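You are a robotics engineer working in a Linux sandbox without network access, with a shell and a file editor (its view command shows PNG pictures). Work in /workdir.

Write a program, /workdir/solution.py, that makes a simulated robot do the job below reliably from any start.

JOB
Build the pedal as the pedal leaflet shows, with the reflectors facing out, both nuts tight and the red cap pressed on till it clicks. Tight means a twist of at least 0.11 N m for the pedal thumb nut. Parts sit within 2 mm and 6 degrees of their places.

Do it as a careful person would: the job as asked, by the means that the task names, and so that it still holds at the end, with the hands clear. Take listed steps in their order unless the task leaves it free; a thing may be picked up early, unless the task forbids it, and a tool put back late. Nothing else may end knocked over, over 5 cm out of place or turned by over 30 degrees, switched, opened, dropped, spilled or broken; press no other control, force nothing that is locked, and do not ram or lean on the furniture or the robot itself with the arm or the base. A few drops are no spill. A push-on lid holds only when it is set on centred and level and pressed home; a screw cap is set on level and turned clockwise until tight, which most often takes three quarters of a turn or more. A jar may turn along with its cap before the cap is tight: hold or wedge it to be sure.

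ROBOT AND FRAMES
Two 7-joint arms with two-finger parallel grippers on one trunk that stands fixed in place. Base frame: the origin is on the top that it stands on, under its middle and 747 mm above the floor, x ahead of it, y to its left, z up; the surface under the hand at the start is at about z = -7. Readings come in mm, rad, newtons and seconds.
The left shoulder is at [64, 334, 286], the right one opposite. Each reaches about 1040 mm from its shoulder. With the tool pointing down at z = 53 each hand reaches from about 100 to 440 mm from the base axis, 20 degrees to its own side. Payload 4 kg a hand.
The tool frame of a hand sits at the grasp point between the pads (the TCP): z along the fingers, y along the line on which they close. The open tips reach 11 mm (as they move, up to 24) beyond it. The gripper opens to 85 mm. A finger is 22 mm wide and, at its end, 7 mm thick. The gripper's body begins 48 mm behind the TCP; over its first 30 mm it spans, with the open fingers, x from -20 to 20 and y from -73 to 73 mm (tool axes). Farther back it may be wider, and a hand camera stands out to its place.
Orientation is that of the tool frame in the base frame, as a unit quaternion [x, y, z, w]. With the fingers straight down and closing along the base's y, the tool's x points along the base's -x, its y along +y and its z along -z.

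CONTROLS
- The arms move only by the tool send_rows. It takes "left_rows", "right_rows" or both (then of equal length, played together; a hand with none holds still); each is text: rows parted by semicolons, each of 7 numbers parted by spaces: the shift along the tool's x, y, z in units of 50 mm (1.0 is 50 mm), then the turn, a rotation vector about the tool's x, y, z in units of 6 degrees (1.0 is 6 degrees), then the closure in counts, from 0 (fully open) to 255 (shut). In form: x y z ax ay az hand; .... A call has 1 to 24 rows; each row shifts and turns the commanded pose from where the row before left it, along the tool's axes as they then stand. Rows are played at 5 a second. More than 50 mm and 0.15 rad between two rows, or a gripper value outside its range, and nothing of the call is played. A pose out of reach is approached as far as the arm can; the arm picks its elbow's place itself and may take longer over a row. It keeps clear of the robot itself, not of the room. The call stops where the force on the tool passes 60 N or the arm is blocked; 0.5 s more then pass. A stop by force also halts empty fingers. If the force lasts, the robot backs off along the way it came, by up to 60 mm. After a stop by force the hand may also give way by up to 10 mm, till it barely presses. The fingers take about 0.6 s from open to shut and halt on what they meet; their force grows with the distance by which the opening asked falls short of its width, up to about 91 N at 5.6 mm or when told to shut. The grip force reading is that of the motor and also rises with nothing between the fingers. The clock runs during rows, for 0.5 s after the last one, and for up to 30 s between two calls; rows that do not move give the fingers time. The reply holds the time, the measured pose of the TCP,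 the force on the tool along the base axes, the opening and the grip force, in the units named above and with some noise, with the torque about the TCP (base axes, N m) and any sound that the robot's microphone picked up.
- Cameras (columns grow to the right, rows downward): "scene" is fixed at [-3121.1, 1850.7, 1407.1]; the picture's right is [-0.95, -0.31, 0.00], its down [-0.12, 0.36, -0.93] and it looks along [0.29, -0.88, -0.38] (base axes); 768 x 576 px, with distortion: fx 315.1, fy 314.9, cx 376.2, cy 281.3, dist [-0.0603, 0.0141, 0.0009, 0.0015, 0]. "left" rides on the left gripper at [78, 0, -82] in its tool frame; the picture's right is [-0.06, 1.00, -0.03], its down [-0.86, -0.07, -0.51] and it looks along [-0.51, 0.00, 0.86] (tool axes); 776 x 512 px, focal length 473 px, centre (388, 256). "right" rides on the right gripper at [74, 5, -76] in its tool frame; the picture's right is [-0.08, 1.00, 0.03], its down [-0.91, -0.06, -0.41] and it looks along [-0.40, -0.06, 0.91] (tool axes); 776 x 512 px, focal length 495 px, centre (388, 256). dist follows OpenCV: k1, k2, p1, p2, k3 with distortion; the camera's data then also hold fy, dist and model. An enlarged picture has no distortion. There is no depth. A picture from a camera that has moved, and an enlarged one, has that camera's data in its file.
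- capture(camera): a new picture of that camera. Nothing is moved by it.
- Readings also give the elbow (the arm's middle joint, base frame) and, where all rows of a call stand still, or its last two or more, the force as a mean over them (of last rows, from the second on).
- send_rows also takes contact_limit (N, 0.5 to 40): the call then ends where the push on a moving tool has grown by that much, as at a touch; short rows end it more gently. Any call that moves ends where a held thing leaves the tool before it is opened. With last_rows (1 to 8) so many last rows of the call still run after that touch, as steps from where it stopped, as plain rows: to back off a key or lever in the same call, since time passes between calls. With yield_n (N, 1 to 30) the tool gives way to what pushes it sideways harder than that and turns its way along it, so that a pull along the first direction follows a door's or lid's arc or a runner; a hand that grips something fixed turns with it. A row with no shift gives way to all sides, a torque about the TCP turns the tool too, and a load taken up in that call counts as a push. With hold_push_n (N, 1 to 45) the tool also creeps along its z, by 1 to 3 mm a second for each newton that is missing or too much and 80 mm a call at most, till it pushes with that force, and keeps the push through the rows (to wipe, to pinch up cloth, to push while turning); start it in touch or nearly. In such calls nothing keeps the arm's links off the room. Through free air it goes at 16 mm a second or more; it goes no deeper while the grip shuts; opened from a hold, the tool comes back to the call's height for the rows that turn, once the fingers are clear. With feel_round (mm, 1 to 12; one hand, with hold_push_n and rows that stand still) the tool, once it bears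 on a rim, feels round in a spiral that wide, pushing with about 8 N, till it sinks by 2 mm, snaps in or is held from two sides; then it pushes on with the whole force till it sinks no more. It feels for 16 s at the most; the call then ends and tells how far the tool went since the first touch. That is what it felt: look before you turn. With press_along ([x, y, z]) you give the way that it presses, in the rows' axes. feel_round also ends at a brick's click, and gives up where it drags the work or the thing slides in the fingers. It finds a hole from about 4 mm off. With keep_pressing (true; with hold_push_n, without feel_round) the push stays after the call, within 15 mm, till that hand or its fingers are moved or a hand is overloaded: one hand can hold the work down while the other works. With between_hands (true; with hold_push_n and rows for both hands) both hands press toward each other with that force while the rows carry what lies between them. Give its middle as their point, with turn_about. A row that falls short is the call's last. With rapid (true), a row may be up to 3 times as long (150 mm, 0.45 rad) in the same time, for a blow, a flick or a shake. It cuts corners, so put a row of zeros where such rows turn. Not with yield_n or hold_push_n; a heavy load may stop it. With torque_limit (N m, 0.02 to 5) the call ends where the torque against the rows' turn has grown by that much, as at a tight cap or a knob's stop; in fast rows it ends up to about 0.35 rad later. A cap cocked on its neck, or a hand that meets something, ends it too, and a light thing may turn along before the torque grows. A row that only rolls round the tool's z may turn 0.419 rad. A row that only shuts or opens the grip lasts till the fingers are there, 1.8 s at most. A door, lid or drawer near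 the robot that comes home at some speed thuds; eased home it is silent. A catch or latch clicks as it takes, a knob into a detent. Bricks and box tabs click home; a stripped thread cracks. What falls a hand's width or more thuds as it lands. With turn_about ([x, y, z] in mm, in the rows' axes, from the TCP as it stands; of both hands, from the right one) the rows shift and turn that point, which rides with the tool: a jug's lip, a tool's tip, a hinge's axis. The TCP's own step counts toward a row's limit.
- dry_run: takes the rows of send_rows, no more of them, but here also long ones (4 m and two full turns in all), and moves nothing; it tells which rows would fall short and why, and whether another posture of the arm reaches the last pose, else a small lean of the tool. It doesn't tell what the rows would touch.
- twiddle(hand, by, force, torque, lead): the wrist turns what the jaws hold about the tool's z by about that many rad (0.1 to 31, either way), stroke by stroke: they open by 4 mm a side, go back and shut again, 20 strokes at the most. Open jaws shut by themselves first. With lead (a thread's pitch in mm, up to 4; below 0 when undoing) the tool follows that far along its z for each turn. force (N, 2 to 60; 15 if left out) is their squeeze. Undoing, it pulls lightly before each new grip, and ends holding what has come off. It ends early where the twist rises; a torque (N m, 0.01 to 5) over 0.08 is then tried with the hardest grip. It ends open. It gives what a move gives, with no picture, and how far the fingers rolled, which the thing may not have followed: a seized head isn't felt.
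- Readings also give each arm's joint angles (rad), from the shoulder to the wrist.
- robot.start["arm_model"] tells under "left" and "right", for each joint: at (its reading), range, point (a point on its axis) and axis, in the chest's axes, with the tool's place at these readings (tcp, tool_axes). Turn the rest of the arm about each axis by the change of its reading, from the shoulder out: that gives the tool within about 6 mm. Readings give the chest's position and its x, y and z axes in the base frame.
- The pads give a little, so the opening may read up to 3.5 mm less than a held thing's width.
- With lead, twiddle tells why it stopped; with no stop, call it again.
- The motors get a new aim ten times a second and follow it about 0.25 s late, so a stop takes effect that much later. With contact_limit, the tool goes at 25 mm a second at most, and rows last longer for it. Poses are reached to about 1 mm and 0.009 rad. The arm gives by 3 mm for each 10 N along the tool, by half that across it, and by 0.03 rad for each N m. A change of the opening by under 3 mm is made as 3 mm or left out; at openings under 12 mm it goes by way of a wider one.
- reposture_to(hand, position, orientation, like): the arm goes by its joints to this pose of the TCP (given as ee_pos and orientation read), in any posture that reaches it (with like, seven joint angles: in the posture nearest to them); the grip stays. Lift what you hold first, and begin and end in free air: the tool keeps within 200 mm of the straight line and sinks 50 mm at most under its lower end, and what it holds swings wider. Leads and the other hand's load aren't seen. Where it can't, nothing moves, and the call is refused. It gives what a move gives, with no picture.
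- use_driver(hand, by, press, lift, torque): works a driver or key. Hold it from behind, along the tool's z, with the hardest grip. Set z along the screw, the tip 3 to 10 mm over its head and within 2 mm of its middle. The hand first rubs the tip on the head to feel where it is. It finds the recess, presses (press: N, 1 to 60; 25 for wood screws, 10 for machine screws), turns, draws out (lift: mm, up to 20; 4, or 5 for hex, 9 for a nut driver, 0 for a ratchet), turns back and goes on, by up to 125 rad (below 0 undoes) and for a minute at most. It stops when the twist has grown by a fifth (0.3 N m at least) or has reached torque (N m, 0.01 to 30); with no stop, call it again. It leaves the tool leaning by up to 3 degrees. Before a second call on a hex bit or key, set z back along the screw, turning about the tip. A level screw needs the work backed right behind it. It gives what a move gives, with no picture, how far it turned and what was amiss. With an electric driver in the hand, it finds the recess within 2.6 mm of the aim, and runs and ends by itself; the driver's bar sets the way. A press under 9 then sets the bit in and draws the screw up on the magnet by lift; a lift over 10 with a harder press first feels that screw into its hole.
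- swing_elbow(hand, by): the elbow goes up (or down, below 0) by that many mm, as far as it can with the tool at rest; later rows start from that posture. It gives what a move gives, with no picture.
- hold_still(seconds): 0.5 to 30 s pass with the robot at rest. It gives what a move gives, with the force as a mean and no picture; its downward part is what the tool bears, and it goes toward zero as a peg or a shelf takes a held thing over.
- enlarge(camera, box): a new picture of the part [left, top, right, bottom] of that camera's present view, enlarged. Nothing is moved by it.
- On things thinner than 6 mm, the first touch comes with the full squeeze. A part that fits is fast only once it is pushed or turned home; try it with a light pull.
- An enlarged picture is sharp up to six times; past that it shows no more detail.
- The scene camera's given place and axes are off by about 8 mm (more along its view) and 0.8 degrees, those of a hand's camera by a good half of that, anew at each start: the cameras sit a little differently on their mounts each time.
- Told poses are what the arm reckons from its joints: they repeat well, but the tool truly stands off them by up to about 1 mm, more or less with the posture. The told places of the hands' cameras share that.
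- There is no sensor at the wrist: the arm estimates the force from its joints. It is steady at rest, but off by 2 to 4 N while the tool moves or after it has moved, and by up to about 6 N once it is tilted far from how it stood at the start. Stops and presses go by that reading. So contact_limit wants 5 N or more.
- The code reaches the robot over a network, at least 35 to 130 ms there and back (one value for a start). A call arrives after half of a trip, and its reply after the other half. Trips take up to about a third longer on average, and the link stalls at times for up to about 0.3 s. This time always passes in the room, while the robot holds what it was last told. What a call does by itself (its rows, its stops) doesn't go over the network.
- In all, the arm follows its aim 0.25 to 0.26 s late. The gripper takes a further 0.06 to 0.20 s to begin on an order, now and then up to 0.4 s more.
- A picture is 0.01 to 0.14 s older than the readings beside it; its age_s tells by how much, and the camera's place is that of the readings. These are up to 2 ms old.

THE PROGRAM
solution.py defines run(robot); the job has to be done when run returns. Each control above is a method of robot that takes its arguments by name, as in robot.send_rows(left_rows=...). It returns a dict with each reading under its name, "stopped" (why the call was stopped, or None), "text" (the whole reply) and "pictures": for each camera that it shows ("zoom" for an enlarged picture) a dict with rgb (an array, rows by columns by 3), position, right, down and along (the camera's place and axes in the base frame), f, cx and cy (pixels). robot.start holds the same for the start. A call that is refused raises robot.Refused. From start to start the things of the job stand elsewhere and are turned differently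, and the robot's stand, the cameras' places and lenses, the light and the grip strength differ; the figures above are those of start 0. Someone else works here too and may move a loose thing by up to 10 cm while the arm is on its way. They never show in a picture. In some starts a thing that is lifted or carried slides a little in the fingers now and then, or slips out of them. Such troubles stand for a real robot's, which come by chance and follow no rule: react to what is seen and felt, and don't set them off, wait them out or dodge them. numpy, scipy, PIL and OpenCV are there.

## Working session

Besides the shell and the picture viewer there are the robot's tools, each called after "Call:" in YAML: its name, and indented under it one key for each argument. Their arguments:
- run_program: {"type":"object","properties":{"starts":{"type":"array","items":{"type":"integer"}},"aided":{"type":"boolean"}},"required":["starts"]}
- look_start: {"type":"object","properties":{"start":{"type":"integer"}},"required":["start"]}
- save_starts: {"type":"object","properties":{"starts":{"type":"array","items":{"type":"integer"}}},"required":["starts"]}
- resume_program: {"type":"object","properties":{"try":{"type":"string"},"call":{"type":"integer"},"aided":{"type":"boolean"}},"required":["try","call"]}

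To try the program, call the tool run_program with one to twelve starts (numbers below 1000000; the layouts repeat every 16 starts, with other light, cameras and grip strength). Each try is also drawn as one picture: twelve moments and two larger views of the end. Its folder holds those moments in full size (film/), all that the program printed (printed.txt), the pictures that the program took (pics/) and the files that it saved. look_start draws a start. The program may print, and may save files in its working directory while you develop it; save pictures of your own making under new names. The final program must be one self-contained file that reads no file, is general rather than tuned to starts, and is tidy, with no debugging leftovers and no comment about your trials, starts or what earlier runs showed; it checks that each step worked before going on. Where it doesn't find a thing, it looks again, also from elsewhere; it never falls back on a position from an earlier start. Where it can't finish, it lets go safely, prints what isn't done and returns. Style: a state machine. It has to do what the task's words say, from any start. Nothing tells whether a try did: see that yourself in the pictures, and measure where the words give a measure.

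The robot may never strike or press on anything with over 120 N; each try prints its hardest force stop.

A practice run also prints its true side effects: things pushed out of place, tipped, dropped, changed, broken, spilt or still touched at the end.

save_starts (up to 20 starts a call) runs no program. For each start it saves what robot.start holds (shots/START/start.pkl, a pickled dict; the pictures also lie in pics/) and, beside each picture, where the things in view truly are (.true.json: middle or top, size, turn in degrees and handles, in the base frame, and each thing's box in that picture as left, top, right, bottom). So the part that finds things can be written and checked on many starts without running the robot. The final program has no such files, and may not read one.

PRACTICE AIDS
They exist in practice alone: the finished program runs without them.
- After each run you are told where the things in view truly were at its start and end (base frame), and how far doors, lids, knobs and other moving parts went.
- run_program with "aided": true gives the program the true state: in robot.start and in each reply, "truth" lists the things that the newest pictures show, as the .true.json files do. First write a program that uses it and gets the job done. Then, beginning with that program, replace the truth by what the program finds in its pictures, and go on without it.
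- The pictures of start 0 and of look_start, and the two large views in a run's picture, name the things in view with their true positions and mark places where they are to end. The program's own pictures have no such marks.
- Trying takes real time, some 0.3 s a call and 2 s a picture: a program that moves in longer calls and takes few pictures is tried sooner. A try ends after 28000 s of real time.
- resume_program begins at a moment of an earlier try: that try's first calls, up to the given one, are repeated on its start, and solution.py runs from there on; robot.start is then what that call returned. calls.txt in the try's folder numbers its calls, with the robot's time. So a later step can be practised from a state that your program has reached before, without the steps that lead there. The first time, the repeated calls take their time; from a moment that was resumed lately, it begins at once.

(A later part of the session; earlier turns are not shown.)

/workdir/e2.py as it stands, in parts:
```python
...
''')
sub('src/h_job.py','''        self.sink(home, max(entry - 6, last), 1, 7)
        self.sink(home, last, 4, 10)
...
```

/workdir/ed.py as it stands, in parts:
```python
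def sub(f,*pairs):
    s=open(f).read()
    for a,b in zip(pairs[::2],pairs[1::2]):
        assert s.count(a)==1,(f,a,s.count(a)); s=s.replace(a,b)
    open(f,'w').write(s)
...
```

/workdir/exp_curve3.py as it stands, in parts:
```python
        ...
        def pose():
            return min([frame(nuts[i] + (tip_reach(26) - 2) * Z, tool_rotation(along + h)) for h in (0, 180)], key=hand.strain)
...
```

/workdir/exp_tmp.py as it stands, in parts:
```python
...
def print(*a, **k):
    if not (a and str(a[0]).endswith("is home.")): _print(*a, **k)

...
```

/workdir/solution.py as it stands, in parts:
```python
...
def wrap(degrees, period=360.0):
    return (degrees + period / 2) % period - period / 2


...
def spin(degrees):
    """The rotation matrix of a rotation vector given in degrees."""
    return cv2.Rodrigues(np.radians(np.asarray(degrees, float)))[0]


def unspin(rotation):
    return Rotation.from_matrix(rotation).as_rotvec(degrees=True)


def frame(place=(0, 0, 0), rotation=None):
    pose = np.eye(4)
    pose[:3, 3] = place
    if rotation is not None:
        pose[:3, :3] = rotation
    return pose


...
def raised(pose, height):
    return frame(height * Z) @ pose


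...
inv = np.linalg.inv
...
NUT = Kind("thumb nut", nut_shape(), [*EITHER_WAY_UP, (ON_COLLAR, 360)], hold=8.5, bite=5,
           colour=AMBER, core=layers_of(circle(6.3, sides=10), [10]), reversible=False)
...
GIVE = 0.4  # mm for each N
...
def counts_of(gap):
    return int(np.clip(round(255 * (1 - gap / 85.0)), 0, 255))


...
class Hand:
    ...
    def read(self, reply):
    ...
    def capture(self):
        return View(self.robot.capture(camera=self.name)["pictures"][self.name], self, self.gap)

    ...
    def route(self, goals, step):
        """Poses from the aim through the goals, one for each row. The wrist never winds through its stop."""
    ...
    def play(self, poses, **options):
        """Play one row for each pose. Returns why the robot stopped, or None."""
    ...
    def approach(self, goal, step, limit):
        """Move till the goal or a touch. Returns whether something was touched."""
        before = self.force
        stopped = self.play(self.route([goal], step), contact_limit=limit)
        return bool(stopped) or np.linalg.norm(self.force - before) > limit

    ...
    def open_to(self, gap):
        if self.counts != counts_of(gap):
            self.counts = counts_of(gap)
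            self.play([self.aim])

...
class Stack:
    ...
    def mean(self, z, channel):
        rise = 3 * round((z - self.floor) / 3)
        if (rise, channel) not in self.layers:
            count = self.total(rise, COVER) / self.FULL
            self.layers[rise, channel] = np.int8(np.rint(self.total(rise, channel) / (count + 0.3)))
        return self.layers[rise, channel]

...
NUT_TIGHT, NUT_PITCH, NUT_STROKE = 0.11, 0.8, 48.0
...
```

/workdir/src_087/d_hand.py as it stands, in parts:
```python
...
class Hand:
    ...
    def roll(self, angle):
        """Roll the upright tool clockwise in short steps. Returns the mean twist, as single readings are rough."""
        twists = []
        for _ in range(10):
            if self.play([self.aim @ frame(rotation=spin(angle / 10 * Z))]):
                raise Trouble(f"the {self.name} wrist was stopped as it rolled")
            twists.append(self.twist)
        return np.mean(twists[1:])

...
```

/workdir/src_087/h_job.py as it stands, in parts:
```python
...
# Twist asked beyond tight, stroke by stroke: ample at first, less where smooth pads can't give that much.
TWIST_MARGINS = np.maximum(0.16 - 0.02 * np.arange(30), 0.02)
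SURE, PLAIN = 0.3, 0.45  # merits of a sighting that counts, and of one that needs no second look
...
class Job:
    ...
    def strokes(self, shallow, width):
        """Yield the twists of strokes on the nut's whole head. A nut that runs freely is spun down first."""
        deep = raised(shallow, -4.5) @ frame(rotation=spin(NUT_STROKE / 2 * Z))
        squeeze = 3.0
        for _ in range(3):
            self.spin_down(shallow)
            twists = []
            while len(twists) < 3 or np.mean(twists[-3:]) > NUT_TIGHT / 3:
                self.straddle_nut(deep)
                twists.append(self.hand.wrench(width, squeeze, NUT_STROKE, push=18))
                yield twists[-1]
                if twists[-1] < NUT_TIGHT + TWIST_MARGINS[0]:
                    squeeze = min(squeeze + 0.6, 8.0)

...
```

```bash
cd /workdir && sed -n 768,787p runs/087_start9006/calls.txt | tr '\n' ';'; sed -n 1,135p src/d_hand.py
```

```text
768 1234.0 s send_rows;769 1234.7 s send_rows;770 1236.4 s send_rows;771 1237.8 s send_rows;772 1238.5 s send_rows;773 1239.3 s send_rows;774 1240.0 s send_rows;775 1240.8 s send_rows;776 1241.6 s send_rows;777 1242.3 s send_rows;778 1243.1 s send_rows;779 1243.8 s send_rows;780 1244.6 s send_rows;781 1245.4 s send_rows;782 1246.3 s send_rows;783 1247.7 s send_rows;784 1248.9 s send_rows;785 1249.0 s dry_run;786 1254.8 s send_rows;787 1254.8 s enlarge;

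# --------------------------------------------------------------------------- the arms

WRIST_BACK, UPPER_ARM, FOREARM = 309.5, 420.8, 314.4
GIVE = 0.4  # mm for each N
SAFE_HEIGHT = 330.0


def tool_rotation(heading, pitch=0.0):
    """Fingers down with the camera toward the heading; pitch swings the fingers toward the camera."""
    return spin(heading * Z) @ np.diag([1.0, -1.0, -1.0]) @ spin(pitch * Y)


def heading_of(pose):
    return bearing_of(np.cross(Z, pose[:3, 1]))


def counts_of(gap):
    return int(np.clip(round(255 * (1 - gap / 85.0)), 0, 255))


class Trouble(Exception):
    """A step did not go as planned."""


class Hand:
    """One arm with its gripper and camera. aim is the commanded pose, pose the measured one."""

    def __init__(self, robot, name):
        self.robot, self.name = robot, name
        self.side = 1 if name == "left" else -1
        start = robot.start
        foot, shoulder = np.array(start["arm_model"][name]["point"][:2]) + start["chest position"]
        self.shoulder = np.array([foot[0], foot[1], shoulder[2]])
        self.clicked = False
        self.read(start)
        self.aim, self.readings = self.pose, 1
        self.counts = counts_of(self.gap)
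        self.told_mount = inv(self.pose) @ camera_pose(start["pictures"][name])
        self.focal = float(start["pictures"][name]["f"])
        self.picture_size = np.array(np.shape(start["pictures"][name]["rgb"])[1::-1], float)
        self.correction, self.white = np.eye(4), np.full(3, 130.0)
        self.parking = self.resting(self.side * 75)
        self.barred = []

    # ---- readings

    def read(self, reply):
        self.reply = reply
        rotation = Rotation.from_quat(reply[self.name + "_orientation"]).as_matrix()
        self.pose = frame(reply[self.name + "_ee_pos"], rotation)
        self.force = np.array(reply[self.name + "_wrist_force"], float)
        self.twist = float(reply[self.name + "_ft_torque"][2])
        self.gap = float(reply[self.name + "_finger_gap"])
        self.squeeze = float(reply[self.name + "_gripper_force"])
        self.joints = np.array(reply[self.name + "_joint angles"], float)
        self.clicked |= any(sound in str(reply.get("heard")) for sound in ("snap", "click"))
        return reply

    @property
    def mount(self):
        return self.told_mount @ self.correction

    def capture(self):
        return View(self.robot.capture(camera=self.name)["pictures"][self.name], self, self.gap)

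    def pixels(self, pose, points):
        """Where points of the base frame would lie in the picture from a tool pose."""
        seen = carry(inv(pose @ self.mount), points)
        return self.picture_size / 2 + self.focal * seen[..., :2] / np.maximum(seen[..., 2:], 1)

    def zoom(self, points):
        """An enlarged picture that holds these points of the base frame."""
        size = self.picture_size
        pixels = np.clip(self.pixels(self.pose, points), 0, size)
        span = size * np.clip(np.max((np.ptp(pixels, axis=0) + 24) / size), 1 / 5, 1)
        corner = np.clip((pixels.min(0) + pixels.max(0) - span) / 2, 0, size - span)
        box = [int(v) for v in (*corner, *(corner + span))]
        return View(self.robot.enlarge(camera=self.name, box=box)["pictures"]["zoom"], self, self.gap)

    # ---- kinematics

    def wrist(self, pose):
        """Where the wrist is from the shoulder."""
        return pose[:3, 3] - WRIST_BACK * pose[:3, 2] - self.shoulder

    def resting(self, bearing):
        """A high pose where the upper arm stands upright, so that the shoulder unwinds without swinging the hand."""
        return frame(self.shoulder * [1, 1, 0] + spin(bearing * Z) @ [315, 0, SAFE_HEIGHT], tool_rotation(bearing))

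    def posture(self, pose):
        """The joint angles for a tool pose, with the elbow up."""
        reach = self.wrist(pose)
        length, outward = np.linalg.norm(reach), unit(reach * [1, 1, 0])
        hinge = np.array([-outward[1], outward[0], 0])
        bend = np.arccos(np.clip((length ** 2 - UPPER_ARM ** 2 - FOREARM ** 2) / (2 * UPPER_ARM * FOREARM), -1, 1))
        lean = np.arccos(reach[2] / length) - np.arctan2(FOREARM * np.sin(bend), UPPER_ARM + FOREARM * np.cos(bend))
        forearm = np.sin(lean + bend) * outward + np.cos(lean + bend) * Z
        inward = np.cos(lean + bend) * outward - np.sin(lean + bend) * Z
        fingers = pose[:3, 2]
        return np.array([-self.side * np.arctan2(outward[1], outward[0]), lean, 0.0, bend,
                         self.side * np.arctan2(fingers @ hinge, fingers @ inward),
                         np.arccos(np.clip(fingers @ forearm, -1, 1)),
                         -self.side * np.arctan2(forearm @ pose[:3, 1], forearm @ pose[:3, 0])])

    def strain(self, pose):
        """A cost that grows toward the ends of the arm's range, and is infinite beyond them."""
        length, angles = np.linalg.norm(self.wrist(pose)), np.degrees(self.posture(pose))
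        swivel, _, _, _, twist, bend, roll = np.abs(angles)
        if not 252 < length < 718 or swivel > 150 or twist > 120 or not 8 < bend < 112 or roll > 162:
            return np.inf
        refusals = sum(np.linalg.norm((pose - old)[:2, 3]) < 40 and np.linalg.norm((pose - old)[:3, :3]) < 0.6
                       for old in self.barred)
        to_other_arm = np.linalg.norm((carry(pose, -100 * Z) - self.shoulder * [1, -1, 1])[:2])
        return (8 * ramp(length, 280, 252) + 10 * ramp(length, 640, 718) + 150 * ramp(angles[0], 88, 118)
                + 8 * ramp(twist, 60, 120) + 8 * ramp(bend, 30, 8) + 8 * ramp(bend, 95, 112)
                + 10 * ramp(roll, 110, 162) + roll / 60 + 20 * ramp(to_other_arm, 130, 100) + 200 * refusals)

    def wound_heading(self, pose, roll=0.0):
        """The tool's heading, counted so that the wrist's last joint is nearest to that angle."""
        middle = bearing_of(self.wrist(pose)) - self.side * np.degrees(roll)
        return middle + wrap(heading_of(pose) - middle)

    def route(self, goals, step):
        """Poses from the aim through the goals, one for each row. The wrist never winds through its stop."""
        poses, start, heading = [], self.aim, self.wound_heading(self.aim, self.joints[6])
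        for goal in goals:
            sweep = wrap(heading_of(goal) - heading)
            if abs(sweep) > 10:
                sweep = self.wound_heading(goal) - heading
            lean = tool_rotation(heading).T @ start[:3, :3]
            swing = unspin(lean.T @ tool_rotation(heading + sweep).T @ goal[:3, :3])
            shift = goal[:3, 3] - start[:3, 3]
            count = np.ceil(max(np.linalg.norm(shift) / step, (np.linalg.norm(swing) + abs(sweep)) / 8, 1e-6))
```

```bash
cd /workdir && sed -n 135,222p src/d_hand.py; grep -n "^NUT" -A6 src/b_shapes.py
```

```text
            count = np.ceil(max(np.linalg.norm(shift) / step, (np.linalg.norm(swing) + abs(sweep)) / 8, 1e-6))
            poses += [frame(start[:3, 3] + t * shift, tool_rotation(heading + t * sweep) @ lean @ spin(t * swing))
                      for t in np.arange(1, count + 1) / count]
            start, heading = goal, heading + sweep
        return poses

    # ---- motion

    def rows(self, poses):
        rows, last = [], self.aim
        for pose in poses:
            change = inv(last) @ pose
            numbers = [*(change[:3, 3] / 50), *(unspin(change[:3, :3]) / 6)]
            rows.append(" ".join(f"{v:.6f}" for v in numbers) + f" {self.counts}")
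            last = pose
        return {self.name + "_rows": "; ".join(rows)}

    def play(self, poses, **options):
        """Play one row for each pose. Returns why the robot stopped, or None."""
        for first in range(0, len(poses), 24):
            batch = poses[first:first + 24]
            reply = self.read(self.robot.send_rows(**self.rows(batch), **options))
            self.aim = batch[-1]
            if reply["stopped"] or "hold_push_n" in options:
                self.forget_aim()
            if reply["stopped"]:
                return reply["stopped"]
        return None

    def forget_aim(self):
        self.aim, self.readings = self.pose, 0

    def miss(self, goal):
        """How far the tool stands from a pose, in mm, with 1 mm for each degree."""
        change = inv(goal) @ self.pose
        return np.linalg.norm(change[:3, 3]) + np.linalg.norm(unspin(change[:3, :3]))

    def go(self, *goals, step=40.0, slack=3.0):
        """Move through free air. Each arrival also sharpens the estimate of the commanded pose."""
        stopped = self.play(self.route(goals, step) + [goals[-1]])
        if stopped and "left the tool" in stopped and len(goals) == 1:
            stopped = self.play(self.route(goals, step) + [goals[-1]])
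        if stopped:
            raise Trouble(f"the {self.name} arm was stopped on its way: {stopped}")
        for corrections_left in (2, 1, 0):
            miss, change = self.miss(goals[-1]), inv(self.aim) @ self.pose
            self.readings = min(self.readings + 1, 4) if miss < 3 else 1
            self.aim = self.aim @ frame(change[:3, 3] / self.readings, spin(unspin(change[:3, :3]) / self.readings))
            if not (corrections_left and 3 <= miss <= 25):
                break
            self.play(self.route(goals[-1:], 10.0) + [goals[-1]])
        if miss > slack:
            raise Trouble(f"the {self.name} arm fell short of its aim")

    def can_follow(self, goals):
        poses = self.route(goals, 200.0)
        keep = np.unique(np.linspace(0, len(poses) - 1, 24).round().astype(int))
        return "every row is in reach" in self.robot.dry_run(**self.rows([poses[i] for i in keep]))["text"]

    def approach(self, goal, step, limit):
        """Move till the goal or a touch. Returns whether something was touched."""
        before = self.force
        stopped = self.play(self.route([goal], step), contact_limit=limit)
        return bool(stopped) or np.linalg.norm(self.force - before) > limit

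    def push_down(self, force, seconds, **options):
        """Press straight down where the tool stands, then ease off by as much as the arm has given."""
        down = [float(v) for v in -self.aim[2, :3]]
        if not self.play([self.aim] * round(5 * seconds), hold_push_n=force, press_along=down, **options):
            self.aim = raised(self.pose, -GIVE * np.clip(self.force[2], 0, force))
            self.play([self.pose] * 2)
            self.forget_aim()

    def open_to(self, gap):
        if self.counts != counts_of(gap):
            self.counts = counts_of(gap)
            self.play([self.aim])

    def grips(self, width):
        return self.squeeze > 8 and width - 3.3 < self.gap < width + 2.5

    def twiddle(self, **options):
        """Turn what stands between the fingers. Returns whether it resisted with the torque asked for."""
        reply = self.read(self.robot.twiddle(hand=self.name, **options))
        self.counts = counts_of(self.gap)
        self.forget_aim()
        return "torque asked" in (reply["stopped"] or "")

109:NUT = Kind("thumb nut", nut_shape(), [*EITHER_WAY_UP, (ON_COLLAR, 360)], hold=8.5, bite=5,
110-           colour=AMBER, core=layers_of(circle(6.3, sides=10), [10]), reversible=False)
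111-CAP = Kind("red cap", cap_shape(), EITHER_WAY_UP, hold=6.5, bite=4.5,
112-           colour=RED, core=layers_of(circle(6.3, sides=10), [7]), reversible=False)
113-JIG = Kind("jig", jig_shape(), [(UPRIGHT, 180)], colour=BLUE, reversible=False,
114-           core=layers_of([(x, y) for x in (-55, -20, 20, 55) for y in (-34, 34)], [FOOT_HEIGHT - JIG_RISE]))
115-BOARD = Shape(14.0).solid(BOARD_OUTLINE, -BOARD_THICKNESS, 0, creases=(0, 0, 0))
```

```bash
cd /workdir && cat > exp_tw.py <<'E'

def run(robot):
    s = robot.start
    name = min(("left", "right"), key=lambda n: s[n + "_ee_pos"][2])
    hand = object.__new__(Hand); hand.robot, hand.name, hand.clicked = robot, name, False
    hand.side = 1 if name == "left" else -1; hand.shoulder = np.array([64, 334 * hand.side, 286.])
    hand.read(s); hand.aim, hand.readings, hand.counts = hand.pose, 1, counts_of(hand.gap)
    width = hand.gap - 8
    print(name, hand.gap, s[name + "_orientation"], s[name + "_joint angles"])
    def rel():
        t = robot.capture(camera=name).get("truth")
        nut = min([x for x in t if "thumb nut" in x["name"]], key=lambda x: np.linalg.norm(x["centre"] - hand.pose[:3, 3]))
        jig = [x for x in t if "spindle in its jig" in x["name"] or "end plate" in x["name"]][0]
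        return jig["yaw"] - nut["yaw"], jig["yaw"]
    def roll(angle):
        tw, lag = [], []
        for _ in range(10):
            hand.play([hand.aim @ frame(rotation=spin(angle / 10 * Z))])
            tw.append(hand.twist); lag.append(np.radians(unspin((inv(hand.pose) @ hand.aim)[:3, :3])[2]) * 1000)
        return np.array(tw), np.array(lag)
    np.set_printoptions(precision=1, suppress=True, linewidth=200)
    for grip in (0, 0, 1, 1, 1, 1, 1, 1, 0, 0, 1, 1, 1, 1, 1, 1):
        a0, j0 = rel()
        t0, l0 = roll(-48)
        if grip:
            hand.open_to(width - 8); un = hand.force[2]
            hand.play(hand.route([raised(hand.aim, -GIVE * 18)], 2))
        t1, l1 = roll(48); sq = hand.squeeze
        if grip:
            hand.play([raised(hand.aim, GIVE * 18)] * 2); hand.open_to(width + 8)
        a1, j1 = rel()
        print(grip, f"sq {sq:.0f} tw {t1[1:].mean() - t0[1:].mean():.2f} lag back {l0[1:].mean():.2f}+-{l0[1:].std():.2f} fwd {l1[1:].mean():.2f}+-{l1[1:].std():.2f} nut {wrap(a1 - a0):.0f} jig {wrap(j1 - j0):.0f} z {hand.pose[2, 3]:.1f}", l1)
E
cat src/*.py exp_tw.py > solution.py
```

```text
(no output)
```

Call:
resume_program:
  try: "087_start9006"
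  call: 783
  aided: true

```text
start 9006: the program ran to its end; ended at 1563 s after 400 calls; force stops 0; side effects: none; picture: runs/088_start9006/film.png
truly, at the start (base frame, mm): rubber tread block middle [396.0, 271.0, 34.0], turned -92.0 degrees; pedal reflector middle [337.0, 338.0, 33.0], turned 85.0 degrees; rubber tread block middle [351.0, 273.0, 34.0], turned 97.0 degrees; pedal reflector middle [325.0, 240.0, 33.0], turned -95.0 degrees; pedal end plate middle [332.0, -151.0, 17.0], turned -107.0 degrees; pedal thumb nut middle [277.0, -139.0, 11.0], turned 19.0 degrees; dust cap middle [412.0, -171.0, 0.0], turned -61.0 degrees; cassette leaflet middle [619.0, 270.0, 125.0], turned -95.0 degrees; pedal leaflet middle [565.0, -219.0, 125.0], turned -101.0 degrees; pedal board middle [288.0, 65.0, 6.0], turned -95.0 degrees; pedal spindle in its jig middle [237.0, 69.0, 60.0], turned -95.0 degrees
truly, at the end (base frame, mm): pedal barrel middle [239.0, 70.0, 73.0], turned 30.0 degrees; rubber tread block middle [241.0, 99.0, 73.0], turned 84.0 degrees; pedal reflector middle [234.0, 35.0, 72.0], turned -96.0 degrees; rubber tread block middle [236.0, 43.0, 73.0], turned -96.0 degrees; pedal end plate middle [239.0, 71.0, 104.0], turned -96.0 degrees; pedal thumb nut middle [242.0, 96.0, 112.0], turned -24.0 degrees; pedal thumb nut middle [236.0, 45.0, 112.0], turned 42.0 degrees; dust cap middle [412.0, -171.0, 0.0], turned -61.0 degrees; pedal spindle in its jig middle [239.0, 70.0, 60.0], turned -96.0 degrees; pedal board middle [290.0, 64.0, 6.0], turned -95.0 degrees; hub in its jig middle [374.0, 58.0, -160.0], turned -95.0 degrees; cassette board middle [421.0, 55.0, -228.0], turned -95.0 degrees; cassette leaflet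 middle [619.0, 270.0, 125.0], turned -95.0 degrees; pedal leaflet middle [565.0, -219.0, 125.0], turned -101.0 degrees
left 25.7 [-0.508, 0.861, -0.001, -0.001] [-1.37, -0.55, -1.869, 2.215, -0.707, 0.883, 2.026]
0 sq 0 tw 0.03 lag back -3.77+-3.07 fwd -3.09+-2.05 nut 0 jig 0 z 129.2 [ 0.1 -4.1  1.7 -3.6 -4.8 -1.7 -3.2 -5.5 -2.1 -4.5]
0 sq 0 tw 0.03 lag back -3.00+-2.87 fwd -3.23+-1.85 nut 0 jig 0 z 129.3 [-1.1 -1.3 -3.9 -3.6 -0.5 -1.7 -4.8 -6.6 -2.1 -4.5]
1 sq 29 tw 0.34 lag back -1.74+-2.60 fwd 13.89+-2.54 nut 26 jig 0 z 129.9 [14.5 14.3 14.5 16.2 13.7 11.1  9.6 16.2 17.8 11.7]
1 sq 28 tw 0.27 lag back -2.87+-2.85 fwd 8.84+-2.94 nut 13 jig 0 z 130.0 [ 4.5  8.7  7.4  3.5  5.2  9.6  9.6 11.7 10.6 13.4]
1 sq 24 tw 0.33 lag back -0.75+-2.09 fwd 8.37+-2.60 nut 10 jig 0 z 129.7 [ 4.5 11.5  7.4 13.4  9.5  5.4  5.2  9.   7.8  6.2]
1 sq 28 tw 0.33 lag back -2.83+-2.58 fwd 10.48+-1.21 nut 14 jig 0 z 129.6 [11.7 10.2 10.2 13.4 10.9 11.1  9.6 10.6  9.5  8.9]
1 sq 30 tw 0.35 lag back -2.21+-1.56 fwd 11.43+-4.08 nut 5 jig 0 z 129.9 [ 1.7  3.   7.4 13.4 10.8 12.4  9.6 16.2 16.7 13.4]
1 sq 30 tw 0.16 lag back -1.10+-2.55 fwd 10.40+-3.59 nut 0 jig 0 z 129.8 [ 7.3  5.8  4.6  7.7 12.3 16.7 10.8 13.4 10.6 11.7]
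0 sq 0 tw -0.07 lag back -1.89+-1.92 fwd -2.11+-2.13 nut 0 jig 0 z 129.8 [-2.7 -4.1 -1.1 -3.6 -0.5  1.1 -3.2 -5.5  0.6 -2.7]
0 sq 0 tw -0.01 lag back -3.43+-2.16 fwd -1.97+-3.09 nut 0 jig 0 z 129.8 [ 0.1  3.  -3.9 -5.  -0.5  1.1 -4.8  1.7 -4.9 -4.5]
1 sq 29 tw 0.40 lag back -1.60+-2.35 fwd 9.30+-3.75 nut 0 jig 0 z 129.6 [ 4.5  1.5  7.4  7.7 10.8 11.1  9.6 13.4 15.   7.2]
1 sq 30 tw 0.41 lag back -2.20+-2.21 fwd 10.93+-3.73 nut 0 jig 0 z 128.4 [ 8.9  7.4  4.6  9.1 16.5 13.9  9.6 13.4 15.   8.9]
1 sq 30 tw 0.29 lag back -1.92+-2.32 fwd 9.67+-3.27 nut 0 jig 0 z 129.6 [ 4.5  8.7  4.6  4.9 13.7  8.3 12.4 13.4 12.3  8.9]
1 sq 30 tw 0.39 lag back -0.65+-1.97 fwd 9.08+-3.18 nut 0 jig 0 z 129.9 [ 6.1  5.8  4.6  4.9 12.3  8.3  9.6 10.6 12.3 13.4]
1 sq 30 tw 0.35 lag back -1.24+-3.00 fwd 10.02+-3.44 nut 0 jig 0 z 129.7 [ 4.5  7.4  4.6  4.9 10.9 13.9  9.6 13.4 12.3 13.4]
1 sq 30 tw 0.35 lag back -1.87+-2.49 fwd 11.12+-4.36 nut 0 jig 0 z 129.6 [ 7.3  7.4  1.7  7.7 12.3 13.9 15.2 16.2 12.3 13.4]
```

```bash
cd /workdir && sed -n 553,562p runs/087_start9006/calls.txt | tr '\n' ';' && python3 - <<'E'
import runpy
g=runpy.run_path('solution_087.py'); print(g['NUT'].size)
E
cat > exp_tw.py <<'E'

def run(robot):
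    s = robot.start
    name = min(("left", "right"), key=lambda n: s[n + "_ee_pos"][2])
    hand = object.__new__(Hand); hand.robot, hand.name, hand.clicked = robot, name, False
    hand.side = 1 if name == "left" else -1; hand.shoulder = np.array([64, 334 * hand.side, 286.])
    hand.read(s); hand.aim, hand.readings, hand.counts = hand.pose, 1, counts_of(hand.gap)
    width = 0.96 * NUT.size[0]
    print(name, hand.gap, width, hand.pose[:3, 3])
    def rel():
        t = robot.capture(camera=name).get("truth")
        nut = min([x for x in t if "thumb nut" in x["name"]], key=lambda x: np.linalg.norm(x["centre"] - hand.pose[:3, 3]))
        jig = [x for x in t if "spindle in its jig" in x["name"] or "end plate" in x["name"]][0]
        return jig["yaw"] - nut["yaw"], jig["yaw"], np.array(nut["centre"]) - hand.pose[:3, 3]
    def roll(angle):
        tw, lag = [], []
        for _ in range(10):
            hand.play([hand.aim @ frame(rotation=spin(angle / 10 * Z))])
            tw.append(hand.twist); lag.append(np.radians(unspin((inv(hand.pose) @ hand.aim)[:3, :3])[2]) * 1000)
        return np.array(tw), np.array(lag)
    np.set_printoptions(precision=1, suppress=True, linewidth=200)
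    deep = raised(hand.aim, -4.5) @ frame(rotation=spin(NUT_STROKE / 2 * Z))
    a0, j0, _ = rel()
    for k in range(16):
        hand.approach(deep, 5, 8)
        t0, l0 = roll(-48)
        hand.open_to(width - min(3 + .6 * k, 8)); un = hand.force[2]
        hand.play(hand.route([raised(hand.aim, -GIVE * 18)], 2))
        t1, l1 = roll(48); sq, gap, f = hand.squeeze, hand.gap, hand.force
        hand.play([raised(hand.aim, GIVE * np.clip(hand.force[2] - un, 0, 18))] * 2); hand.open_to(width + 8)
        a1, j1, d = rel()
        print(k, f"sq {sq:.0f} gap {gap:.1f} f {f} tw {t1[1:].mean() - t0[1:].mean():.2f} lag {(l1[1:].mean() - l0[1:].mean()) / 33:.2f} nut {wrap(a1 - a0):.0f} jig {wrap(j1 - j0):.0f} off {d}", (l1 - l0.mean()).round())
        a0, j0 = a1, j1
E
cat src/*.py exp_tw.py > solution.py
```

```text
553 935.6 s twiddle;554 938.7 s send_rows;555 1002.1 s twiddle;556 1005.3 s send_rows;557 1058.3 s twiddle;558 1059.3 s send_rows;559 1060.6 s send_rows;560 1061.4 s send_rows;561 1062.1 s send_rows;562 1062.9 s send_rows;[18.4 18.4 14. ]
```

Call:
resume_program:
  try: "087_start9006"
  call: 558
  aided: true

```text
start 9006: the program ran to its end; ended at 1398 s after 417 calls; force stops 0; side effects: none; picture: runs/089_start9006/film.png
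truly, at the start (base frame, mm): rubber tread block middle [396.0, 271.0, 34.0], turned -92.0 degrees; pedal reflector middle [337.0, 338.0, 33.0], turned 85.0 degrees; rubber tread block middle [351.0, 273.0, 34.0], turned 97.0 degrees; pedal reflector middle [325.0, 240.0, 33.0], turned -95.0 degrees; pedal end plate middle [332.0, -151.0, 17.0], turned -107.0 degrees; pedal thumb nut middle [277.0, -139.0, 11.0], turned 19.0 degrees; dust cap middle [412.0, -171.0, 0.0], turned -61.0 degrees; cassette leaflet middle [619.0, 270.0, 125.0], turned -95.0 degrees; pedal leaflet middle [565.0, -219.0, 125.0], turned -101.0 degrees; pedal board middle [288.0, 65.0, 6.0], turned -95.0 degrees; pedal spindle in its jig middle [237.0, 69.0, 60.0], turned -95.0 degrees
truly, at the end (base frame, mm): pedal barrel middle [239.0, 70.0, 73.0], turned 31.0 degrees; rubber tread block middle [241.0, 98.0, 73.0], turned 85.0 degrees; pedal reflector middle [235.0, 34.0, 72.0], turned -96.0 degrees; rubber tread block middle [236.0, 42.0, 73.0], turned -95.0 degrees; pedal end plate middle [239.0, 70.0, 104.0], turned -96.0 degrees; pedal thumb nut middle [242.0, 96.0, 112.0], turned 35.0 degrees; pedal thumb nut middle [237.0, 44.0, 112.0], turned 42.0 degrees; dust cap middle [412.0, -171.0, 0.0], turned -61.0 degrees; pedal spindle in its jig middle [239.0, 70.0, 60.0], turned -95.0 degrees; pedal board middle [289.0, 64.0, 6.0], turned -95.0 degrees; hub in its jig middle [374.0, 58.0, -160.0], turned -95.0 degrees; cassette board middle [421.0, 55.0, -228.0], turned -95.0 degrees; cassette leaflet middle [619.0, 270.0, 125.0], turned -95.0 degrees; pedal leaflet middle [565.0, -219.0, 125.0], turned -101.0 degrees
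left 26.9 17.663999999999998 [241.1  93.8 137.4]
0 sq 18 gap 17.5 f [-2.8  0.5 11.8] tw 0.10 lag 0.11 nut 45 jig 0 off [  0.    0.  -17.7] [-3.  1.  4.  4.  5.  3.  2.  3. -1.  9.]
1 sq 20 gap 17.3 f [-2.2 -1.6 10.8] tw 0.07 lag 0.09 nut 33 jig 0 off [ -0.3   0.2 -17.2] [ 3.  3.  4.  2. -1. -2.  5.  6.  3.  7.]
2 sq 18 gap 16.3 f [-2.3  1.4 10.9] tw 0.25 lag 0.24 nut 33 jig 0 off [ -0.7   0.1 -17.2] [ 1.  2.  8.  8.  9.  5.  7. 12.  9. 12.]
3 sq 18 gap 16.3 f [-0.8  0.8  9.9] tw 0.13 lag 0.21 nut 2 jig -1 off [  1.2  -0.3 -17. ] [ 8.  6.  5.  8.  8.  8. 10.  6.  6.  5.]
4 sq 19 gap 16.8 f [-1.1  0.3 11.3] tw 0.05 lag 0.19 nut 5 jig 0 off [  0.2   0.1 -17.2] [ 7.  9.  6.  6.  4. 11.  8.  8.  2.  3.]
5 sq 24 gap 17.5 f [-2.6 -1.1 10.3] tw 0.14 lag 0.17 nut 25 jig 0 off [  0.3   0.  -17. ] [ 0. 10.  7.  5.  2.  4.  2.  6.  5. 10.]
6 sq 23 gap 16.3 f [-3.7 -0.5 11.1] tw 0.01 lag 0.13 nut 17 jig 0 off [  0.6  -0.5 -16.9] [6. 5. 1. 4. 4. 3. 4. 5. 5. 6.]
7 sq 25 gap 17.5 f [-2.2 -2.2 12.4] tw 0.13 lag 0.21 nut 12 jig 0 off [  0.7  -0.6 -18.1] [ 5. 12. 13.  7.  6.  4.  1.  7.  8.  8.]
8 sq 28 gap 17.5 f [-3.2 -1.5 11. ] tw 0.15 lag 0.17 nut 3 jig 0 off [  0.6   0.4 -16.9] [ 2. -1.  0.  5.  4.  5.  8. 12. 11.  9.]
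9 sq 36 gap 17.5 f [-1.8 -2.3 12.4] tw 0.13 lag 0.19 nut 8 jig 0 off [  1.2   1.2 -17.9] [ 5.  2. -0.  8. 13. 10.  6.  4.  4.  8.]
10 sq 26 gap 17.3 f [-0.8 -1.6 11. ] tw 0.11 lag 0.16 nut 8 jig 0 off [  0.6   1.7 -17. ] [11.  5.  1.  4.  2.  9.  5.  8.  6.  7.]
11 sq 27 gap 16.8 f [-1.5 -1.7 11.1] tw 0.07 lag 0.22 nut 9 jig 0 off [  0.7   0.1 -18.1] [12.  9. 11.  4.  6.  4.  3. 12.  8. 10.]
12 sq 23 gap 16.3 f [-1.6 -2.5 10.9] tw 0.05 lag 0.20 nut 2 jig 0 off [  1.1   0.7 -17. ] [ 7.  9.  7.  6.  5.  4.  8.  5.  6. 12.]
13 sq 24 gap 16.3 f [-1.2  1.  11.4] tw 0.26 lag 0.26 nut 1 jig 0 off [  1.2   0.3 -17.4] [ 7. 10. 13.  5.  8.  5.  7.  9.  5. 12.]
14 sq 24 gap 16.3 f [-3.9 -1.7 12.6] tw 0.26 lag 0.26 nut 2 jig 0 off [  0.4   1.1 -18. ] [10.  8. 13. 16. 11.  9.  5.  6.  8.  2.]
15 sq 30 gap 16.8 f [-4.8 -3.4 11.1] tw 0.07 lag 0.20 nut 2 jig 0 off [  1.    1.7 -17.9] [ 3. 10. 10. 11.  9.  5.  4.  2.  4.  3.]
```

```bash
cd /workdir && cp solution_087.py solution.py && ls runs/086_start8009 && sed -n 20,32p runs/086_start8009/moves.txt | cut -c1-420; cat devtail.py | head -50
```

```text
calls.txt
film
film.png
log.txt
moves.txt
pics
printed.txt
s000_right.pkl
s001_right.pkl
s002_right.pkl
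s003_right.pkl
s004_right.pkl
s005_right.pkl
s006_right.pkl
s007_right.pkl
s008_right.pkl
s009_right.pkl
s010_right.pkl
s011_right.pkl
s012_right.pkl
s013_right.pkl
s014_right.pkl
s015_right.pkl
s016_right.pkl
s017_right.pkl
s018_right.pkl
s019_right.pkl
s020_right.pkl
s021_right.pkl
s022_right.pkl
s023_right.pkl
s024_right.pkl
s025_right.pkl
s026_right.pkl
s027_right.pkl
s028_right.pkl
s029_right.pkl
s030_right.pkl
s031_right.pkl
s032_right.pkl
s033_right.pkl
s034_right.pkl
s035_right.pkl
s036_right.pkl
s037_right.pkl
s038_right.pkl
s039_right.pkl
s040_right.pkl
s041_right.pkl
s042_right.pkl
s043_right.pkl
s044_right.pkl
s045_right.pkl
s046_right.pkl
s047_right.pkl
s048_right.pkl
s049_right.pkl
s050_right.pkl
s051_right.pkl
s052_right.pkl
s053_right.pkl
s054_right.pkl
s055_right.pkl
s056_right.pkl
s057_right.pkl
s058_right.pkl
s059_right.pkl
s060_right.pkl
s061_right.pkl
s062_right.pkl
s063_right.pkl
s064_right.pkl
s065_right.pkl
s066_right.pkl
s067_right.pkl
s068_right.pkl
s069_right.pkl
solution.py
20 t1672 send_ro r 1 226  [203.7, -35.4, 132.2] F [2.3, -1.5, 7.6] g 16.8 46.7 q [-1.25 -0.56 -1.97  2.12 -0.67  0.9   1.23] 
21 t1672 send_ro r 1 226  [203.6, -35.4, 132.1] F [1.3, -2.0, 6.4] g 16.8 46.7 q [-1.24 -0.57 -1.95  2.12 -0.68  0.92  1.17] 
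22 t1673 send_ro r 1 226  [203.5, -35.4, 132.1] F [0.3, -2.7, 7.1] g 16.8 47.3 q [-1.23 -0.58 -1.93  2.12 -0.7   0.93  1.11] 
23 t1674 send_ro r 1 226  [203.4, -35.4, 132.1] F [0.6, -2.7, 8.0] g 16.8 46.9 q [-1.22 -0.59 -1.91  2.12 -0.72  0.94  1.04] 
24 t1675 send_ro r 1 226  [203.4, -35.3, 132.1] F [0.9, -2.1, 7.8] g 16.8 46.8 q [-1.21 -0.61 -1.88  2.12 -0.73  0.95  0.97] 
25 t1676 send_ro r 1 226  [203.3, -35.3, 132.1] F [-0.5, -3.2, 7.2] g 16.8 46.5 q [-1.2  -0.62 -1.86  2.12 -0.74  0.97  0.91] 
26 t1676 send_ro r 1 226  [203.4, -34.9, 132.1] F [2.0, -2.6, 7.3] g 17.2 46.6 q [-1.19 -0.64 -1.84  2.12 -0.76  0.98  0.84] 
27 t1678 send_ro r 2 226  [203.4, -34.9, 132.1] F [1.6, -0.5, 4.4] g 17.2 47.0 q [-1.19 -0.64 -1.84  2.12 -0.76  0.98  0.84] 
28 t1679 send_ro r 1 178  [203.2, -34.9, 131.9] F [1.9, -1.5, -0.9] g 25.5 0.1 q [-1.19 -0.64 -1.84  2.12 -0.76  0.98  0.84] 
29 capture pic 1
30 t1680 send_ro r 2 178 {'contact_limit': 8} [203.8, -35.4, 135.8] F [1.9, -1.3, -2.2] g 25.5 0.0 q [-1.18 -0.64 -1.83  2.11 -0.75  0.99  0.82] 
31 capture pic 2
32 t1681 send_ro r 1 178  [203.4, -35.8, 136.0] F [1.4, -1.6, -1.8] g 25.5 0.1 q [-1.19 -0.62 -1.85  2.11 -0.73  0.98  0.88] 

# ---------------- development harness
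import pickle, time
np.set_printoptions(precision=2, suppress=True, linewidth=220)
LOG = open('log.txt', 'w')
def log(*a): print(*a, file=LOG, flush=True)
def short(h):
    r = h.reply
    return 'p%s F%s Tz%.2f gap%.1f sq%.0f %s' % (h.pose[:3, 3], h.force, r[h.name + '_ft_torque'][2], h.gap, h.squeeze, [l[:150] for l in r['text'].split('\n') if not l.startswith(('left_', 'right_', 'chest', 'time_s')) and 'joints allow' not in l] or '')
def ps(P): return '%s yaw%.1f tilt%s' % (P[:3, 3], bearing_of(P[:3, 0]), np.degrees(P[:2, 2]).round(1))
class Spy:
    def __init__(s, robot):
        s.r = robot; s.start = robot.start; s.Refused = robot.Refused; s.n = 0; s.calls = 0; s.last = robot.start; s.truth = robot.start.get('truth'); s.full = open('moves.txt', 'w')
    def __getattr__(s, name):
        f = getattr(s.r, name)
        def call(**k):
            r = f(**k); s.calls += 1
            if name in ('capture', 'enlarge'):
                pic = dict(list(r['pictures'].values())[0]); pic['rgb'] = cv2.imencode('.png', pic['rgb'], [cv2.IMWRITE_PNG_COMPRESSION, 1])[1]
                d = {a: v for a, v in s.last.items() if a not in ('pictures', 'arm_model')}
                s.truth = d['truth'] = r.get('truth'); d['pic'] = pic; d['hand'] = k['camera']; d['box'] = k.get('box')
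                pickle.dump(d, open('s%03d_%s.pkl' % (s.n, k['camera']), 'wb')); s.n += 1
                print(s.calls, name, 'pic', s.n - 1, file=s.full, flush=True)
            elif name == 'dry_run':
                print(s.calls, name, r['text'][:300], file=s.full, flush=True)
            else:
                s.last = r
                h = k.get('hand') or ('left' if 'left_rows' in k else 'right')
                rows = k.get(h + '_rows', '')
                print(s.calls, 't%.0f' % r['time_s'], name[:7], h[0], rows.count(';') + 1, rows.split(' ')[-1], {a: b for a, b in k.items() if 'rows' not in a and a not in ('hand', 'position', 'orientation', 'like')} or '', r[h + '_ee_pos'], 'F', r[h + '_wrist_force'], 'g', r[h + '_finger_gap'], r[h + '_gripper_force'], 'q', np.array(r[h + '_joint angles']),
                      [l[:220] for l in r['text'].split('\n') if not l.startswith(('left_', 'right_', 'chest', 'time_s')) and 'joints allow' not in l] or '', file=s.full, flush=True)
            return r
        return call
```

```bash
cd /workdir && python3 - <<'E'
import re,glob,collections,numpy as np
for d in sorted(glob.glob('runs/08[56]_*')):
    D=collections.defaultdict(list)
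    for l in open(d+'/moves.txt'):
        m=re.match(r"\d+ t\d+ send_ro (\w) (\d+) (\d+) .*F \[(.*?)\] g ([\d.]+) ([\d.]+)",l)
        if m and 15<float(m[5])<20 and float(m[6])>5 and m[2]=='1': D[(m[1],int(m[3]))].append((float(m[6]),float(m[4].split(',')[2])))
    print(d,' '.join(f"{k[0]}{85*(1-k[1]/255):.1f}:{np.median([x[0] for x in v]):.0f}N/fz{np.median([x[1] for x in v]):.0f}" for k,v in sorted(D.items())))
E
```

```text
runs/085_start8006 l15.3:12N/fz-2 l15.0:17N/fz10 l14.3:17N/fz7 l14.0:18N/fz-1 l13.7:18N/fz10 l13.0:18N/fz9 l12.3:18N/fz10 l12.0:18N/fz10 l11.3:20N/fz12 l10.7:22N/fz11 l10.0:22N/fz12 r15.3:12N/fz-1 r13.3:18N/fz-1
runs/085_start8009 l15.0:23N/fz1 l14.7:19N/fz6 l14.0:22N/fz7 l13.7:22N/fz1 l13.3:24N/fz6 l13.0:22N/fz3 l12.7:25N/fz11 l12.0:28N/fz10 l11.7:28N/fz12 l11.0:37N/fz12 l10.3:47N/fz11 l9.7:33N/fz9 r15.0:22N/fz-0 r14.7:18N/fz7 r14.0:17N/fz8 r13.7:17N/fz-1 r13.3:21N/fz7 r12.7:29N/fz7 r12.0:25N/fz8 r11.7:31N/fz8 r11.0:47N/fz9 r10.3:47N/fz10 r9.7:34N/fz8
runs/085_start8010 l15.3:28N/fz15 l14.7:28N/fz13 l14.3:34N/fz1 l14.0:36N/fz15 l13.7:29N/fz2 l13.3:40N/fz16 l12.7:47N/fz16 r15.7:35N/fz1 r15.3:20N/fz10 r14.7:21N/fz14 r14.3:35N/fz1 r14.0:37N/fz12
runs/085_start8012 l15.3:21N/fz-0 l14.7:21N/fz8 l14.3:21N/fz6 l13.7:23N/fz7 l13.0:26N/fz6 l12.3:27N/fz7 l11.7:34N/fz7 l11.3:33N/fz8 r15.3:20N/fz-1 r14.7:21N/fz8 r14.3:22N/fz9 r13.7:19N/fz7 r13.0:26N/fz8 r12.3:26N/fz9
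runs/085_start8013 l15.3:12N/fz0 l14.7:20N/fz8 l14.3:19N/fz9 l13.7:19N/fz8 l13.0:19N/fz7 l12.3:19N/fz7 l11.7:20N/fz10 l11.3:23N/fz7 l10.7:23N/fz9 l10.0:28N/fz8 l9.7:27N/fz10 r15.3:14N/fz-0 r13.0:20N/fz3
runs/085_start8015 l16.0:27N/fz0 l15.3:22N/fz11 l15.0:25N/fz11 l14.3:27N/fz9 l13.7:29N/fz9 l13.0:36N/fz9 l12.3:36N/fz11 r15.0:26N/fz-0 r14.3:23N/fz3 r13.7:27N/fz-0
runs/086_start8009 r13.7:22N/fz-1 r9.7:33N/fz-0 r0.0:47N/fz-1
```

```bash
cd /workdir && python3 - <<'E'
from ed import sub
sub('src/d_hand.py', 'GIVE = 0.4  # mm for each N\n', 'GIVE, TURN_GIVE = 0.4, 1.8  # mm for each N, degrees for each N m\n')
sub('src/d_hand.py', '''        """Roll the upright tool clockwise in short steps. Returns the mean twist, as single readings are rough."""
''', '''        """Roll the upright tool clockwise in short steps. Returns the mean twist, as read and as the arm gives."""
''')
sub('src/d_hand.py', '''            twists.append(self.twist)
''', '''            lag = unspin((inv(self.pose) @ self.aim)[:3, :3])[2]
            twists.append([self.twist, lag / TURN_GIVE])
''')
sub('src/h_job.py', 'TWIST_MARGINS = np.maximum(0.16 - 0.02 * np.arange(30), 0.02)', 'TWIST_MARGINS = np.clip(0.28 - 0.02 * np.arange(30), 0.02, 0.12)')
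sub('src/h_job.py', 'squeeze = min(squeeze + 0.6, 8.0)', 'squeeze = min(1.3 * squeeze, width)')
E
python3 mk.py final && python3 -m py_compile solution.py && awk 'length>120' solution.py | wc -l && diff solution_087.py solution.py; cp solution.py solution_090.py
```

```text
0
633c633
< GIVE = 0.4  # mm for each N
---
> GIVE, TURN_GIVE = 0.4, 1.8  # mm for each N, degrees for each N m
851c851
<         """Roll the upright tool clockwise in short steps. Returns the mean twist, as single readings are rough."""
---
>         """Roll the upright tool clockwise in short steps. Returns the mean twist, as read and as the arm gives."""
856c856,857
<             twists.append(self.twist)
---
>             lag = unspin((inv(self.pose) @ self.aim)[:3, :3])[2]
>             twists.append([self.twist, lag / TURN_GIVE])
1601c1602
< TWIST_MARGINS = np.maximum(0.16 - 0.02 * np.arange(30), 0.02)
---
> TWIST_MARGINS = np.clip(0.28 - 0.02 * np.arange(30), 0.02, 0.12)
2111c2112
<                     squeeze = min(squeeze + 0.6, 8.0)
---
>                     squeeze = min(1.3 * squeeze, width)
```

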